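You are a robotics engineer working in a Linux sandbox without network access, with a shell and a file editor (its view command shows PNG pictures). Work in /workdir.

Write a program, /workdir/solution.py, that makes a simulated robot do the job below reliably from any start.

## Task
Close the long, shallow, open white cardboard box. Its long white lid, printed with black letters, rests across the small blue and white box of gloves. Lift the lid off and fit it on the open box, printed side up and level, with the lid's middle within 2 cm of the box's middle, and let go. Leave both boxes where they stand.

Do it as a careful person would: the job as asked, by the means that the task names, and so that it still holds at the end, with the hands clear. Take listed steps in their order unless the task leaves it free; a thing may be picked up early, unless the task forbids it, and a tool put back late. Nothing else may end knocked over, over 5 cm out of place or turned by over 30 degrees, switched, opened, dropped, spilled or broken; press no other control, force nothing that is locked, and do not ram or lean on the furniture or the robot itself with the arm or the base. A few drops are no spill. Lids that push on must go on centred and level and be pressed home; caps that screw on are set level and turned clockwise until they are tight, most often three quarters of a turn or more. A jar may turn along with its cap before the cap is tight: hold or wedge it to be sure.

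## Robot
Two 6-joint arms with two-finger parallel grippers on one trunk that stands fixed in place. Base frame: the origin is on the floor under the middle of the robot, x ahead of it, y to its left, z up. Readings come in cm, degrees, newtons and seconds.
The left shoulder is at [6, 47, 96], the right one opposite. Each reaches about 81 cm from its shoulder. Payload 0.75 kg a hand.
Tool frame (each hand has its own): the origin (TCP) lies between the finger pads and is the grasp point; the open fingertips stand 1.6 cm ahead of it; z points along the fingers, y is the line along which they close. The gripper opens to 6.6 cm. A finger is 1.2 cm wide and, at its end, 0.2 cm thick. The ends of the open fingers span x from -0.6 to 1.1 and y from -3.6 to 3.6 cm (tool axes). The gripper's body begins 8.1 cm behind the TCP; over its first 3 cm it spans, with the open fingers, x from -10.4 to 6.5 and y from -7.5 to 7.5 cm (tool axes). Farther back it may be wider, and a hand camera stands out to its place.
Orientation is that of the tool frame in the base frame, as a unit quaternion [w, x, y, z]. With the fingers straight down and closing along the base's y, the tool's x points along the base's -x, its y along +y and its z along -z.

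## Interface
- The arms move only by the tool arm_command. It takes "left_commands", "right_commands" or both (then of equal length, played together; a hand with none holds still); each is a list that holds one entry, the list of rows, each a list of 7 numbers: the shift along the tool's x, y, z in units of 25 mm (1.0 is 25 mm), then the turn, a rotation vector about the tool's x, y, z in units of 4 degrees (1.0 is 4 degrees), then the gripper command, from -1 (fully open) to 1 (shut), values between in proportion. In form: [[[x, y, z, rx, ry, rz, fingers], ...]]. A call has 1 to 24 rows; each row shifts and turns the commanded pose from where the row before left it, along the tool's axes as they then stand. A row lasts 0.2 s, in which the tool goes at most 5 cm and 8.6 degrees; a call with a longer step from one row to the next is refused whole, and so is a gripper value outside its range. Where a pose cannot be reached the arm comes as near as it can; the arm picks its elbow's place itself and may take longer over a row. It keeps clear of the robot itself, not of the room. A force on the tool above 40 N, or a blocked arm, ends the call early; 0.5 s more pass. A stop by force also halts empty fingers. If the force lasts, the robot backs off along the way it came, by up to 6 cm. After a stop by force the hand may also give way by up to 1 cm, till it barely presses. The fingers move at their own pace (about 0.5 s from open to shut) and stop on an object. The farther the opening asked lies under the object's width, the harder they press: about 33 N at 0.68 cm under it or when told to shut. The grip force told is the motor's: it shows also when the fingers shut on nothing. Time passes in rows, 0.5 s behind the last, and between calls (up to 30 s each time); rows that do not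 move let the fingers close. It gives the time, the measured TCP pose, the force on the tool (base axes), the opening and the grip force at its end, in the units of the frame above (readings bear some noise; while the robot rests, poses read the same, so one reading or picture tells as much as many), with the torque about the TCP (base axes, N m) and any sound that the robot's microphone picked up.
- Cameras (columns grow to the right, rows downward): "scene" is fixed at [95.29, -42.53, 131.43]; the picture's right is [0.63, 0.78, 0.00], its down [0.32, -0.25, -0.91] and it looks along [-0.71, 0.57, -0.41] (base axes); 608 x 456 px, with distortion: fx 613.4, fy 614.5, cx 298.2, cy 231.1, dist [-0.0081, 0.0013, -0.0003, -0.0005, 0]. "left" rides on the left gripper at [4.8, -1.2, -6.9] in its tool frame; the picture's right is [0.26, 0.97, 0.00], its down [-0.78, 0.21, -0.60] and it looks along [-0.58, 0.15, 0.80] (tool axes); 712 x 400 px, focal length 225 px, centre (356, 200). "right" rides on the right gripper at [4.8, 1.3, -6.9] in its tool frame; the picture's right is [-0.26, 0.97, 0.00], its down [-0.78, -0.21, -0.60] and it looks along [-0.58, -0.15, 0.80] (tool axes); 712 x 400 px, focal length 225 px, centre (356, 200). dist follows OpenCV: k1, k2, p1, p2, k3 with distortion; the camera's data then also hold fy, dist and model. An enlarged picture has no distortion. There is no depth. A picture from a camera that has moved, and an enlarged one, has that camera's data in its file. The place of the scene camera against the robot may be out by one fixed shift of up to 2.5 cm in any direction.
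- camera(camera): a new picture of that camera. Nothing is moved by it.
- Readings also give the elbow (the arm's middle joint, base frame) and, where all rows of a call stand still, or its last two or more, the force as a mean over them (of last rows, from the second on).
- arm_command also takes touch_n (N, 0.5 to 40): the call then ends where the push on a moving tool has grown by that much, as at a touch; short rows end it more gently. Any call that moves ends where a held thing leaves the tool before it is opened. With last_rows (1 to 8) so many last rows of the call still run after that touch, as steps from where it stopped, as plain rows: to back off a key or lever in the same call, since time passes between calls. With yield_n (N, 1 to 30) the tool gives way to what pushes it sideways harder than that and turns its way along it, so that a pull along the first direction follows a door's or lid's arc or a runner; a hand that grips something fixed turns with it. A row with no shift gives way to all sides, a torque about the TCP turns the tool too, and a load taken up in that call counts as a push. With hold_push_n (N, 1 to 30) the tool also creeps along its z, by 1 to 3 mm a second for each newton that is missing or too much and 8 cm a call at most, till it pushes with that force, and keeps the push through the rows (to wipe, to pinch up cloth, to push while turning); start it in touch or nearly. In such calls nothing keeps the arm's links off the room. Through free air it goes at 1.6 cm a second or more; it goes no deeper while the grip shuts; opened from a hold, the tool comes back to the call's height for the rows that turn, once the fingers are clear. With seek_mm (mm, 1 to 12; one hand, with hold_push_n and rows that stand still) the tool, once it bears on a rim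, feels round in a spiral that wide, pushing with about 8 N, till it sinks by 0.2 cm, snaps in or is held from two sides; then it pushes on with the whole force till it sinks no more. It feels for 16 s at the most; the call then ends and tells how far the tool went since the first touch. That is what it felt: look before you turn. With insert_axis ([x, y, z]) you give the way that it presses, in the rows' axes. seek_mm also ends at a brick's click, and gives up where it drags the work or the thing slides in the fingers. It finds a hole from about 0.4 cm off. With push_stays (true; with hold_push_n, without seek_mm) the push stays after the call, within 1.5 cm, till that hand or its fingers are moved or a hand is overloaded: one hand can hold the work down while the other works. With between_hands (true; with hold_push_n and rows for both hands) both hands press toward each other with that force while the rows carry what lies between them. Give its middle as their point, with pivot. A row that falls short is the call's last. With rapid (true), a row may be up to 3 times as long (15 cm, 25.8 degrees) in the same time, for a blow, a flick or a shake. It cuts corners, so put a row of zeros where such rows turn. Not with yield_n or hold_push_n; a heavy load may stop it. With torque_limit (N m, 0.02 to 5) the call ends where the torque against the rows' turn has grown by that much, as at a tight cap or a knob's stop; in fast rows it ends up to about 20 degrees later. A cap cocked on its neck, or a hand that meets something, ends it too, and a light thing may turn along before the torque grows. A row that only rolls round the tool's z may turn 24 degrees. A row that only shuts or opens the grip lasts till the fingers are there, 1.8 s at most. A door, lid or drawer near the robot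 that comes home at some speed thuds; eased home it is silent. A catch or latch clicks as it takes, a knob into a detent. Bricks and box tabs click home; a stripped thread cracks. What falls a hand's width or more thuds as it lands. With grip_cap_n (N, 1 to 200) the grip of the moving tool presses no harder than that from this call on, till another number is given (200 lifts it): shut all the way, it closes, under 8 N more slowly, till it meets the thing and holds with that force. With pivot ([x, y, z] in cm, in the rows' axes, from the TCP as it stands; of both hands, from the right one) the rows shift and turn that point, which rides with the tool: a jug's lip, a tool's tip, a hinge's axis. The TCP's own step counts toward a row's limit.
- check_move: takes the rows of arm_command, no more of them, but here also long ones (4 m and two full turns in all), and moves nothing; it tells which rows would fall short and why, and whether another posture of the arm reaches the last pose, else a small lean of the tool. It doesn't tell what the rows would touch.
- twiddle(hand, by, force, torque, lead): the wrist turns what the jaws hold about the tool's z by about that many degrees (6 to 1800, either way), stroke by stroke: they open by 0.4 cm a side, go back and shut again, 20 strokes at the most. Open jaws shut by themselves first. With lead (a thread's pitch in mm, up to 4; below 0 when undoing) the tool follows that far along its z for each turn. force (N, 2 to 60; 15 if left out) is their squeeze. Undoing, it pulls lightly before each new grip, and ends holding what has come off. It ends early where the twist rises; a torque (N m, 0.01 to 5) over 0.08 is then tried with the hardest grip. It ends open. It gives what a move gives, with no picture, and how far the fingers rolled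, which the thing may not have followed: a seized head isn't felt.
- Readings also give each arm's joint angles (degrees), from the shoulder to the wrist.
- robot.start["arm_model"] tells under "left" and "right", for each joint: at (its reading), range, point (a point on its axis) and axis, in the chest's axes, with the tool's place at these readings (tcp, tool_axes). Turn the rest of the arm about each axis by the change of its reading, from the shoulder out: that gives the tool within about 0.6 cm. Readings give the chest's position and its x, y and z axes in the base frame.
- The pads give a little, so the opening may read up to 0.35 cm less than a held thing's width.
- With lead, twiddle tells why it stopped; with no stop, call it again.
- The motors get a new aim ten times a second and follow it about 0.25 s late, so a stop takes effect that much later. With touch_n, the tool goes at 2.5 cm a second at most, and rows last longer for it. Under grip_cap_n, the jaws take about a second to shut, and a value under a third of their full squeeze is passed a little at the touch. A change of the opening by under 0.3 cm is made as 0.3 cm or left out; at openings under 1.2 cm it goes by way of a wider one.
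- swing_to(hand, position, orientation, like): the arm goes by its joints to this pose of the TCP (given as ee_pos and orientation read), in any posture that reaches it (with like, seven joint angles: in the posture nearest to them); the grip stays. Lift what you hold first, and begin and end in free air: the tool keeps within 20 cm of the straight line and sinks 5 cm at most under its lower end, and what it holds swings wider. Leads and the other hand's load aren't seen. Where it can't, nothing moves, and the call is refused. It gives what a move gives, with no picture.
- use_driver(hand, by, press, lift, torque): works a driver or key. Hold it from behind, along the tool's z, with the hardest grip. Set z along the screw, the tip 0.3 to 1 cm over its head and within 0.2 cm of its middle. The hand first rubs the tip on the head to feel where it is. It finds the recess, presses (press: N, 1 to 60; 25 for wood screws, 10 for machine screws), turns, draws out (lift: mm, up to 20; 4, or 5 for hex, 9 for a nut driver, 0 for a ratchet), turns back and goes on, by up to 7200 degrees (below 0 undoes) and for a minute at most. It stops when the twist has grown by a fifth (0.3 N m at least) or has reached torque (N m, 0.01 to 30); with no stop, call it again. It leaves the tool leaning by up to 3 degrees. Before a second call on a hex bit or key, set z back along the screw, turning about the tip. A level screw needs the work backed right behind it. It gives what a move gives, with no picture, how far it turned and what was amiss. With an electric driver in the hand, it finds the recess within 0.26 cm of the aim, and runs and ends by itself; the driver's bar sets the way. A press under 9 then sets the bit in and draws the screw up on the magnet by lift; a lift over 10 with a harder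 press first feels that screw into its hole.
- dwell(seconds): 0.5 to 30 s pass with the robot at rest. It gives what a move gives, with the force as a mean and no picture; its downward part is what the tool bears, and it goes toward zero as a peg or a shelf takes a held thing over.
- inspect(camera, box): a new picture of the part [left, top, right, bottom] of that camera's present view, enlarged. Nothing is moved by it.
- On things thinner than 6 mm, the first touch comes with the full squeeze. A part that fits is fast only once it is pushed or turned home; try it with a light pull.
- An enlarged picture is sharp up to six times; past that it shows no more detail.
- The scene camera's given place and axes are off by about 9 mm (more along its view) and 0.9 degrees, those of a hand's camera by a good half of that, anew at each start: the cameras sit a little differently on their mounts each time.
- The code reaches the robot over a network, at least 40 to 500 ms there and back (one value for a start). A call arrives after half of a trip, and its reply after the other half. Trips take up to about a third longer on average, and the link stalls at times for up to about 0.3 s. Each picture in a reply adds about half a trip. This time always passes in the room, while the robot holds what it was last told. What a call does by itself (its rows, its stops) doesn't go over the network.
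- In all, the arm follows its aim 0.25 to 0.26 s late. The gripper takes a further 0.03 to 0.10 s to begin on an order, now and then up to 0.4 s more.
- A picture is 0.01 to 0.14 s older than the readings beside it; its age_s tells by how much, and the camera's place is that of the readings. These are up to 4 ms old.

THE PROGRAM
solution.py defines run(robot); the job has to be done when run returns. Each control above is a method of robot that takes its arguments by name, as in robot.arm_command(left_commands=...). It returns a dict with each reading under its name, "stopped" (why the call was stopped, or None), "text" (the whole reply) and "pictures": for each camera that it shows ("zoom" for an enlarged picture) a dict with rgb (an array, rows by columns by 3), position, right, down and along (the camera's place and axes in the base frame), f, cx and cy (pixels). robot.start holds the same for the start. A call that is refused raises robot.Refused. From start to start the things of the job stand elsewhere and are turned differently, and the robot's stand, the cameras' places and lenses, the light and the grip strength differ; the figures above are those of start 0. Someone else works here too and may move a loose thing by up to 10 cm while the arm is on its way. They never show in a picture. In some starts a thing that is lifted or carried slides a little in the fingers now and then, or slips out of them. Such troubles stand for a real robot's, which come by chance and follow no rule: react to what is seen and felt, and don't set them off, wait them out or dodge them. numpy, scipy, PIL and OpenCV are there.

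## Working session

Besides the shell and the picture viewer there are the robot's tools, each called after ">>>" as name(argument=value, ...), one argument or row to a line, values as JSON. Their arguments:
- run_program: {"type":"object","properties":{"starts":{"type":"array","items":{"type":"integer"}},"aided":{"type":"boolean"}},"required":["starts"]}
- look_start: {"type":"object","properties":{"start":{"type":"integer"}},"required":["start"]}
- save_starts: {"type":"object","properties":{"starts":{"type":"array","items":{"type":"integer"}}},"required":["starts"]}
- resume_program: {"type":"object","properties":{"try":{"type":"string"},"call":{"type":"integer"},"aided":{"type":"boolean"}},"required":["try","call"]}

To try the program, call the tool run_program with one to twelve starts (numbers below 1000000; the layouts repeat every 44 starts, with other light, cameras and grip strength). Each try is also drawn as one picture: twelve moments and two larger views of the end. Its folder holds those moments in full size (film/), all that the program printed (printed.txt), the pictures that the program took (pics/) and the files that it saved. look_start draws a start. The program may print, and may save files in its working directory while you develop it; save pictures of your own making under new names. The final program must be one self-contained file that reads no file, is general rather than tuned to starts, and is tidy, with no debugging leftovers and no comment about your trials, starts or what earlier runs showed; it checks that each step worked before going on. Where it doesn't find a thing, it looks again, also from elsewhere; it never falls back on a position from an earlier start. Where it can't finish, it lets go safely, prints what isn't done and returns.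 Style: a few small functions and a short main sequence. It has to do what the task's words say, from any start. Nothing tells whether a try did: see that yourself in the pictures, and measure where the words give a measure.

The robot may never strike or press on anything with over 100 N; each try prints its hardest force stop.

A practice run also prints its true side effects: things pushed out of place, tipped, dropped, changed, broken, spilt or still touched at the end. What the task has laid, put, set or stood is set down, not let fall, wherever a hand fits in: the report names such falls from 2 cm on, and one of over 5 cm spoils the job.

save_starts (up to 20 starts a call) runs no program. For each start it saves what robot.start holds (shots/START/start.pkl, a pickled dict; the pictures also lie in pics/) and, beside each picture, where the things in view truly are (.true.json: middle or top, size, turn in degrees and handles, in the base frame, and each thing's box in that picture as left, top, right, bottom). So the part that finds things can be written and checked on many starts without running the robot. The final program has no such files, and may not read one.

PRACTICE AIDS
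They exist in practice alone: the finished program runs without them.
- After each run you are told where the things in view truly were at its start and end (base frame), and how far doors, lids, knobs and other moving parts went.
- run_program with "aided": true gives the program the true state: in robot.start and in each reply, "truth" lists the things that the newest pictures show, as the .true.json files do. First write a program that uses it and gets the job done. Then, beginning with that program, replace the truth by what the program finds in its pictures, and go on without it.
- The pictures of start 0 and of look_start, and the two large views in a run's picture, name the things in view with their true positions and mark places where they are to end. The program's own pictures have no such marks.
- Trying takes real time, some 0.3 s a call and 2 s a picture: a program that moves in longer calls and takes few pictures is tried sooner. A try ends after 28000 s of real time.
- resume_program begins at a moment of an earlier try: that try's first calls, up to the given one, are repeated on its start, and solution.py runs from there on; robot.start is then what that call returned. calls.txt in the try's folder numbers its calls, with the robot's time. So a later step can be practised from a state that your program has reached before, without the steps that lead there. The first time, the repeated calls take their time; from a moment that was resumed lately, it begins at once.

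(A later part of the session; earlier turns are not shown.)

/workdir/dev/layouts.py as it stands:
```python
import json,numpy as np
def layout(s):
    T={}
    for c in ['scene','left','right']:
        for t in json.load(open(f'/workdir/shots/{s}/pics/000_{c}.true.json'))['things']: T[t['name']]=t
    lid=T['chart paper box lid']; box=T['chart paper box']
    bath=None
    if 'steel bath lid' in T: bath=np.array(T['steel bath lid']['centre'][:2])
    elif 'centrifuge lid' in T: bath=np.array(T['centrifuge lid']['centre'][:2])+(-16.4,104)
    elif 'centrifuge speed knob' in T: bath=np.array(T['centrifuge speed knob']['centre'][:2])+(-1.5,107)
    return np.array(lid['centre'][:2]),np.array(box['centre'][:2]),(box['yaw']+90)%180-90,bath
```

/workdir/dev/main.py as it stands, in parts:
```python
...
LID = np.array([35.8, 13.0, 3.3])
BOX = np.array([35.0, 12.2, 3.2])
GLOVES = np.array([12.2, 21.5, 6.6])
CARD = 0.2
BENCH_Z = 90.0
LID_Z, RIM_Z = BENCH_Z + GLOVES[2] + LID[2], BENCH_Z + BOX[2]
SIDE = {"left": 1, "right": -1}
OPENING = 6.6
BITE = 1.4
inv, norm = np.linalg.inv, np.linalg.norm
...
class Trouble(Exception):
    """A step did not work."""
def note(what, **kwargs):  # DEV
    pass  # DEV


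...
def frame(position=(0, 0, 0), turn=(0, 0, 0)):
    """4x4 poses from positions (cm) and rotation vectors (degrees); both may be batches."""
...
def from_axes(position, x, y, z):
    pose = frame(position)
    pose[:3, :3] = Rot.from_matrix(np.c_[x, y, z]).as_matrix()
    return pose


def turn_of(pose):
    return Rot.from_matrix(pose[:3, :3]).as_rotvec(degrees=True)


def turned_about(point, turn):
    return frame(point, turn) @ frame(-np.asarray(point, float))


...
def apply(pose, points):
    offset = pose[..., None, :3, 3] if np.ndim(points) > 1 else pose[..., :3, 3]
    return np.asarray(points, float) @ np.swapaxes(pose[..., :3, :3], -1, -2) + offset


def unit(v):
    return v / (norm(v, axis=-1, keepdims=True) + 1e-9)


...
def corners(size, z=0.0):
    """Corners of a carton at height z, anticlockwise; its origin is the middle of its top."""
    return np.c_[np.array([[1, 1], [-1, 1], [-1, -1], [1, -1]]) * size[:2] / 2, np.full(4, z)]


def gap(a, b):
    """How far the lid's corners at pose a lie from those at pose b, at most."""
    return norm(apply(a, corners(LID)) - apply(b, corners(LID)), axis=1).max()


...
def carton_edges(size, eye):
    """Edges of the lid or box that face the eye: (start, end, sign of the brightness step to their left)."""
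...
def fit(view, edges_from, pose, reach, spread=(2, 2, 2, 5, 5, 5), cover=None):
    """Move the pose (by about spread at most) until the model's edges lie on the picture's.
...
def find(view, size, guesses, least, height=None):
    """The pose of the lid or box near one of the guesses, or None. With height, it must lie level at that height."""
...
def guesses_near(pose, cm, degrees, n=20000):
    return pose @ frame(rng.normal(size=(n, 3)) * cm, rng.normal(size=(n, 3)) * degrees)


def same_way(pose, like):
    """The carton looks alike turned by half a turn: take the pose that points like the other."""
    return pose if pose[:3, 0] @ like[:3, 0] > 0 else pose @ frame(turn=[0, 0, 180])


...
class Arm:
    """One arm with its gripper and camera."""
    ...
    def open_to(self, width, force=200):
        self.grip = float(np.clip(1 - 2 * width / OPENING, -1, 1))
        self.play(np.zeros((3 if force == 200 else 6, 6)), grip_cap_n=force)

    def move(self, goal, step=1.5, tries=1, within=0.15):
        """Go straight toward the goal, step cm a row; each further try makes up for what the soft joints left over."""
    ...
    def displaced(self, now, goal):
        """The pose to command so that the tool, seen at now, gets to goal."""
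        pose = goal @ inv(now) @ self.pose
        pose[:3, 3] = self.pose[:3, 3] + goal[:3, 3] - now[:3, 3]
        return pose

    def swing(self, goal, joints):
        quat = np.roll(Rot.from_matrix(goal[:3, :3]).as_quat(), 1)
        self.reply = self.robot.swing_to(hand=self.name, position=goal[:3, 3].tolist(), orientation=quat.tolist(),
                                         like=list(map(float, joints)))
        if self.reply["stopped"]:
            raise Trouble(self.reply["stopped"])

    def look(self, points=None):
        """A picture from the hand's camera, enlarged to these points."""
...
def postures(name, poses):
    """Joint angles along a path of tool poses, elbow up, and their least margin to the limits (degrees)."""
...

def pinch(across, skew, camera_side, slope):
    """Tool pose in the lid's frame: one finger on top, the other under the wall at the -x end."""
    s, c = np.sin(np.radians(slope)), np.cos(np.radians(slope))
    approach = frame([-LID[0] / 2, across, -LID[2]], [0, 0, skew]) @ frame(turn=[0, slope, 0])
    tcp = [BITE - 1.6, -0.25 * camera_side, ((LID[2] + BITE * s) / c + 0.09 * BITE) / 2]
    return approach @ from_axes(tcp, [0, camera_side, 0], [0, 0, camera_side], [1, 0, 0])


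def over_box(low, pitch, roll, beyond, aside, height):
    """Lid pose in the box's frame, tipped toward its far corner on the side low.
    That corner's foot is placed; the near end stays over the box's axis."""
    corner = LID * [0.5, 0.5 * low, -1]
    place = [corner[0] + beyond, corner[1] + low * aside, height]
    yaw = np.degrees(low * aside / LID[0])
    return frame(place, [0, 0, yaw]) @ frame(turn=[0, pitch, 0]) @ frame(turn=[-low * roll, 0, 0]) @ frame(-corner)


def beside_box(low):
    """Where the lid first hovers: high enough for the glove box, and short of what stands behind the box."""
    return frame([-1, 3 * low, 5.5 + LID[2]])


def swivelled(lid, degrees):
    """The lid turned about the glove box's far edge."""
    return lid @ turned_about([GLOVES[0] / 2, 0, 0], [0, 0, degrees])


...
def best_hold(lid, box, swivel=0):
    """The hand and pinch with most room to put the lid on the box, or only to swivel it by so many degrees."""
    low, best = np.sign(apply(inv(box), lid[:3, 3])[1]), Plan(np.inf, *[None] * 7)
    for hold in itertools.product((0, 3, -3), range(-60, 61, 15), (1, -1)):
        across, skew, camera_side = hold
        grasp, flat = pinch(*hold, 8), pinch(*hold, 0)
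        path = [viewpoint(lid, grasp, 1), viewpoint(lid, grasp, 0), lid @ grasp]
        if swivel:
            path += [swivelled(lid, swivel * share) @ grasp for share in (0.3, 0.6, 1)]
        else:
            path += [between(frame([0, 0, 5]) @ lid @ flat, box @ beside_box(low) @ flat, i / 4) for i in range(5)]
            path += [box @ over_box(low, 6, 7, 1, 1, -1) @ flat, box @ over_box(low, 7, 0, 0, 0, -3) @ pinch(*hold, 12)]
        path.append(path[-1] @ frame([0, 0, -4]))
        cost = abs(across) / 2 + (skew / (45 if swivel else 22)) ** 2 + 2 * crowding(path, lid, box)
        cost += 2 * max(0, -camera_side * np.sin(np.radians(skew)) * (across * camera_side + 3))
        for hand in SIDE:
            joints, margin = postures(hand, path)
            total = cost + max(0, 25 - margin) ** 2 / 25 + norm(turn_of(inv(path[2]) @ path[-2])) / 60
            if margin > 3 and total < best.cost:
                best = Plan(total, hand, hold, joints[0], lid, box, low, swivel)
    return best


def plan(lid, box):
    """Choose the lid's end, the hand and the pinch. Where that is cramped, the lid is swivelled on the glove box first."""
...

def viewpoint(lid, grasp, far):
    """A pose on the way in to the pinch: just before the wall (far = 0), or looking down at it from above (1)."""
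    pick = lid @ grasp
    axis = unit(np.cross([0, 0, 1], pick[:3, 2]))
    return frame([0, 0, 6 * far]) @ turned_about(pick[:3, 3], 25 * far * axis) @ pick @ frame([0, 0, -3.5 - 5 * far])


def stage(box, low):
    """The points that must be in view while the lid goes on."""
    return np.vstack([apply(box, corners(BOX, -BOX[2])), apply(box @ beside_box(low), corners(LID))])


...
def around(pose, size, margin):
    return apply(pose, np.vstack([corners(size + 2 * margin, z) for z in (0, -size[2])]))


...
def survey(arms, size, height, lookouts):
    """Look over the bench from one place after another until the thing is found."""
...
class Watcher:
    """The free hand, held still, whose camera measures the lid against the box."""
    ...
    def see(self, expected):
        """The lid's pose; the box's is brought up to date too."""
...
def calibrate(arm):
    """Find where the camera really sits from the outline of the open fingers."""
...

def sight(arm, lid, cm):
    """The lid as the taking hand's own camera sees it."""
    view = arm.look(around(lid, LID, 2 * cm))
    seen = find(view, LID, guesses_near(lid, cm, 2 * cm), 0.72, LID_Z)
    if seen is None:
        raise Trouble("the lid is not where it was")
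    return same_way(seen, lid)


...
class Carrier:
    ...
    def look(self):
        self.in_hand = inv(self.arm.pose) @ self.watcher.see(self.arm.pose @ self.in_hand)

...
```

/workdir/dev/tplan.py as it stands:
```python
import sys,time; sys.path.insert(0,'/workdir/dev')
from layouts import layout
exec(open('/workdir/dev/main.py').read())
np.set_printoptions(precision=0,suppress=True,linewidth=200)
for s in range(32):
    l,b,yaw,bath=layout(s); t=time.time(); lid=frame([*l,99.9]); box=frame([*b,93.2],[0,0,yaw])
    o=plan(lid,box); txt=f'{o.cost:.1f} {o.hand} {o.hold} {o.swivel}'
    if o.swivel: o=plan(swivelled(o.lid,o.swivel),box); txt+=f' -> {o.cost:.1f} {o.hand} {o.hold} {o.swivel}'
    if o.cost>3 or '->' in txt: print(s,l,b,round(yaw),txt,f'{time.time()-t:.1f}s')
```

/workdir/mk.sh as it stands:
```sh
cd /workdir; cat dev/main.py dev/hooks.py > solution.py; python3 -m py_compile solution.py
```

```bash
cd /workdir; python3 - <<'E'
s=open('dev/main.py').read()
s=s.replace("CARD = 0.2","CARD = 0.3")
s=s.replace("yaw = np.degrees(low * aside / LID[0])","yaw = np.degrees(low * aside / 22)").replace("That corner's foot is placed; the near end stays over the box's axis.","That corner's foot is placed, and the lid turns as the box would if it were pushed there.")
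a=s.index("def pinch("); b=s.index("def over_box")
s=s[:a]+'''def at_wall(hold, slope, tcp):
    """Tool pose in the lid's frame, with the fingers one above the other, sloping toward the foot of its -x wall."""
    across, skew, camera_side = hold
    approach = frame([-LID[0] / 2, across, -LID[2]], [0, 0, skew]) @ frame(turn=[0, slope, 0])
    return approach @ from_axes([tcp[0], -0.25 * camera_side, tcp[1]], [0, camera_side, 0], [0, 0, camera_side], [1, 0, 0])


def pinch(hold, slope=4):
    """One finger on top of the lid, the other under its wall."""
    s, c = np.sin(np.radians(slope)), np.cos(np.radians(slope))
    return at_wall(hold, slope, (BITE - FINGERTIP, ((LID[2] + BITE * s) / c + 0.09 * BITE) / 2))


def straddle(hold):
    """Open fingers with one tip on top of the lid, the other against the box's wall below it."""
    return frame([0.5, 0, -1.9]) @ at_wall(hold, 38, (-FINGERTIP, OPENING / 2))


def viewpoint(lid, hold, far):
    """A pose on the way in to the pinch: just before the wall (far = 0), or looking down at it from above (1)."""
    across, skew, camera_side = hold
    grasp = pinch((across * (1 - far), skew + far * (5 * camera_side - skew / 2), camera_side))
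    return frame([0, 0, 5 * far]) @ lid @ grasp @ frame(turn=[32 * far * camera_side, 0, 0]) @ frame([0, 0, -3.5 - 11 * far])


'''+s[b:]
a=s.index("def viewpoint(lid, grasp, far)"); b=s.index("def stage(")
s=s[:a]+s[b:]
s=s.replace("OPENING = 6.6\n","OPENING, FINGERTIP = 6.6, 1.6\n")
s=s.replace("grasp, flat = pinch(*hold, 8), pinch(*hold, 0)\n        path = [viewpoint(lid, grasp, 1), viewpoint(lid, grasp, 0), lid @ grasp]","grasp = pinch(hold)\n        path = [viewpoint(lid, hold, 1), viewpoint(lid, hold, 0), lid @ grasp]")
s=s.replace("@ lid @ flat, box @ beside_box(low) @ flat,","@ lid @ grasp, box @ beside_box(low) @ grasp,")
s=s.replace("path += [box @ over_box(low, 6, 7, 1, 1, -1) @ flat, box @ over_box(low, 7, 0, 0, 0, -3) @ pinch(*hold, 12)]","path += [box @ over_box(low, 6, 7, 1, 1, -1) @ grasp, box @ over_box(low, 5, 0, 0, 0, -3) @ straddle(hold)]")
a=s.index("def sight(")
s=s[:a]+'''def sight(arm, lid, spreads):
    """The lid as this hand's own camera sees it."""
    for cm in spreads:
        view = arm.look(around(lid, LID, 2 * cm))
        seen = find(view, LID, guesses_near(lid, cm, 2 * cm), 0.75)
        if seen is not None and norm(turn_of(inv(lid) @ same_way(seen, lid))[:2]) < 12:
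            return same_way(seen, lid)
    raise Trouble("the lid is not where it was")


def close_look(arm, lid):
    view = arm.look()
    seen, match, in_view = fit(view, lambda eye: carton_edges(LID, eye), lid, 16, (0.7, 0.7, 0.7, 1.5, 1.5, 1.5))
    note("near", view=view, pose=seen, match=match, in_view=in_view, off=inv(lid) @ seen)  # DEV
    return seen if match > 0.6 else lid


def take(arm, lid, hold, joints):
    """Steer the open fingers round the lid's end by sight, and pinch it. Gives the lid's pose."""
    first = viewpoint(lid, hold, 1)
    arm.swing(frame([0, 0, 2]) @ first, joints)
    arm.open_to(OPENING)
    calibrate(arm)
    lid = sight(arm, lid, (2, 3.5))
    arm.move(viewpoint(lid, hold, 0.4), step=2, tries=2)
    lid = sight(arm, lid, (0.7, 1.5))
    arm.move(viewpoint(lid, hold, 0), tries=3)
    for _ in range(2):
        lid = close_look(arm, lid)
        arm.move(lid @ pinch(hold), step=1, tries=3)
    arm.open_to(0)
    note("state", tag="pinched", arm=arm)  # DEV
    if not 2.8 < arm.width < 4.2:
        raise Trouble("the fingers missed the lid")
    return lid


def back_off(arm):
    arm.open_to(OPENING)
    arm.move(arm.pose @ frame([0, 0, -5]))
    arm.move(frame([0, 0, 116 - arm.pose[2, 3]]) @ arm.pose, step=3)


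def park(arm):
    pose = from_axes([24, 33 * SIDE[arm.name], 120], [-1, 0, 0], [0, 1, 0], [0, 0, -1])
    arm.swing(pose, postures(arm.name, [pose])[0][0])
    arm.open_to(0)


def swivel(arm, lid, degrees):
    """Turn the pinched lid on the glove box and let go."""
    in_hand = inv(lid) @ arm.pose
    for share in (0.25, 0.5, 0.75, 1):
        arm.move(swivelled(lid, degrees * share) @ in_hand)
    note("state", tag="swivelled", arm=arm)  # DEV
    back_off(arm)


class Carrier:
    """The hand that holds the lid, steered by what the watcher sees."""

    def __init__(self, arm, hold, watcher):
        self.arm, self.hold, self.watcher = arm, hold, watcher
        self.in_hand = inv(pinch(hold))

    @property
    def lid(self):
        """The lid's pose in the box's frame."""
        return inv(self.watcher.box) @ self.arm.pose @ self.in_hand

    def steer(self, goal, within=0.5, tries=1, step=1.0):
        """Bring the lid to a pose in the box's frame."""
        arm, grasp = self.arm, pinch(self.hold)
        for _ in range(tries):
            arm.move(arm.displaced(self.watcher.box @ self.lid @ grasp, self.watcher.box @ goal @ grasp), step, tries=2)
            self.in_hand = inv(arm.pose) @ self.watcher.see(arm.pose @ self.in_hand)
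            note("steer", carrier=self, goal=goal)  # DEV
            if gap(self.lid, goal) < within:
                break


def hook(carrier, low):
    """Dip one far corner beside the box, sweep it against the wall and lower the whole far end over the box's."""
    carrier.steer(frame([0, 0, 4.5 + LID[2]]), 1.0, 3)
    carrier.steer(over_box(low, 4, 7, 1, 0.7, 1.2), 0.6, 3)
    carrier.steer(over_box(low, 6, 7, 1, 0.7, -1.1), 0.6, 2)
    carrier.steer(over_box(low, 6, 7, 1, -0.5, -1.1), 0.35, 3)
    carrier.steer(over_box(low, 8, 0, 1, -1.0, -2.2))
    return apply(carrier.lid, corners(LID, -LID[2]))[[0, 3], 2].max() < -0.9


def let_down(carrier):
    """Rest the lid's near end on the lower finger, then draw that out, ever steeper, until the wall slides off it.
    Gives the lid's pose as this hand reckons it."""
    arm, lid, foot = carrier.arm, carrier.lid, [-LID[0] / 2, carrier.hold[0], -LID[2]]
    held = arm.pose @ inv(pinch(carrier.hold))
    back, axis = -carrier.watcher.box[:3, 0], unit(np.cross([0, 0, 1], arm.pose[:3, 2]))
    rise = 1.8 - apply(lid, foot)[2] + (OPENING - arm.width) / 2
    arm.open_to(4.5)
    arm.move(frame([0, 0, rise]) @ arm.pose, tries=2)
    arm.open_to(OPENING)
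    note("state", tag="opened", arm=arm)  # DEV
    start, tip = arm.pose, apply(arm.pose, [0, -carrier.hold[2] * OPENING / 2, 0])
    arm.move(frame(back) @ turned_about(tip, 13 * axis) @ start, step=1, tries=2)
    note("state", tag="tilted", arm=arm)  # DEV
    arm.move(frame(4.4 * back) @ turned_about(tip, 32 * axis) @ start, step=0.8)
    note("state", tag="out", arm=arm)  # DEV
    return held @ inv(lid)


def squeeze_home(arm, lid, hold):
    """Back the box's wall with one finger while the other draws the lid against it, so that its raised end drops."""
    pose = straddle(hold)
    arm.move(lid @ frame([-4, 0, 4]) @ pose, tries=2)
    lid = sight(arm, lid, (0.7, 1.5))
    arm.move(lid @ frame([-1.6, 0, 0.8]) @ pose, tries=2)
    lid = close_look(arm, lid)
    arm.move(lid @ frame([0.1, 0, 0.4]) @ pose, step=0.5, tries=2)
    note("state", tag="touch", arm=arm)  # DEV
    arm.move(lid @ frame([0.3, 0, -0.5]) @ pose, step=0.5)
    note("state", tag="press", arm=arm)  # DEV
    for width in (6.1, 5.6, 5.1):
        arm.open_to(width, force=10)
        note("state", tag="squeeze", arm=arm)  # DEV
    arm.move(lid @ frame([-3, 0, 1]) @ pose, step=0.7)
    arm.open_to(OPENING)
    note("state", tag="away", arm=arm)  # DEV
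    return lid


LID_LOOKOUTS = (("right", (36, -30, 133), (48, -4)), ("right", (22, -12, 136), (52, -8)), ("left", (24, 20, 133), (50, 5)))
BOX_LOOKOUTS = (("right", (42, -14, 130), (48, 19)), ("right", (26, -10, 134), (48, 19)), ("left", (24, 34, 133), (50, 15)),
                ("right", (36, -30, 133), (48, -5)))


def run(robot):
    note("start", robot=robot)  # DEV
    arms = {name: Arm(robot, name) for name in SIDE}
    try:
        for arm in arms.values():
            arm.move(frame([min(0, 27 - arm.pose[0, 3]), 0, 10]) @ arm.pose, step=4)
        park(arms["left"])
        box = survey(arms, BOX, RIM_Z, BOX_LOOKOUTS)
        for _ in range(3):
            way = plan(survey(arms, LID, LID_Z, LID_LOOKOUTS), box)
            note("plan", name=way.hand, tag=(way.hold, way.swivel), lid=way.lid, box=way.box)  # DEV
            holder, free = arms[way.hand], arms["left" if way.hand == "right" else "right"]
            lid = take(holder, way.lid, way.hold, way.joints)
            if not way.swivel:
                break
            swivel(holder, lid, way.swivel)
            park(holder)
        watcher = Watcher(free, way.box, way.low)
        carrier = Carrier(holder, way.hold, watcher)
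        holder.move(frame([0, 0, 4]) @ lid @ frame(turn=[0, -3, 0]) @ pinch(way.hold), tries=2)
        note("state", tag="lifted", arm=holder)  # DEV
        carrier.steer(beside_box(way.low), 2.0, 3, step=2)
        if not any(hook(carrier, way.low) for _ in range(3)):
            raise Trouble("the lid's far end would not go over the box")
        box_for_holder = let_down(carrier)
        lid = over_box(way.low, 5, 0, -1, -0.5, -3)
        for _ in range(4):
            lid = inv(watcher.box) @ watcher.see(watcher.box @ lid)
            note("end", rel=lid)  # DEV
            if apply(lid, corners(LID))[:, 2].max() < 1:
                break
            squeeze_home(holder, box_for_holder @ lid, way.hold)
        back_off(holder)
    except (Trouble, robot.Refused) as trouble:
        print("Not done:", trouble)
'''
open('dev/main.py','w').write(s)
E
sh mk.sh; python3 dev/tplan.py | cut -c1-110 | awk '$0 ~ /^(9|18|19|25|28|30) /'; python3 - <<'E'
exec(open('/workdir/dev/main.py').read())
np.set_printoptions(precision=2,suppress=True)
for cs in (1,-1):
    print(viewpoint(frame(),(0,0,cs),1)[:3,2:].T.ravel(), [apply(straddle((0,0,cs)),[.25,y*cs,1.6]) for y in (-3.3,3.3)])
E
```

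```text
9 [ 51. -13.] [55. 22.] -31 9.2 left (0, -45, -1) -35 -> 4.2 left (-3, 30, 1) 0 1.7s
18 [ 49. -21.] [46. 16.] 80 9.7 right (0, -30, -1) 20 -> 5.3 right (0, -45, -1) 0 1.6s
19 [ 63. -18.] [57. 10.] -22 9.2 right (0, 30, 1) -35 -> 4.6 left (-3, 15, 1) 0 1.7s
25 [44.  0.] [36. 31.] -16 11.1 left (0, -30, -1) -20 -> 7.0 left (-3, 30, 1) 0 2.7s
28 [ 65. -18.] [63. 13.] -28 11.4 right (0, 30, 1) -35 -> 6.7 left (-3, 15, 1) 0 2.7s
30 [ 34. -13.] [40. 24.] 5 6.1 left (0, -60, -1) -20 -> 1.3 left (0, 0, 1) 0 1.7s
[  0.81   0.07  -0.59 -29.64  -1.28  12.  ] [array([-17.4,   0. ,  -5.2]), array([-13.34,   0.  ,   0.  ])]
[  0.81  -0.07  -0.59 -29.64   1.28  12.  ] [array([-17.4,   0. ,  -5.2]), array([-13.34,   0.  ,   0.  ])]
```

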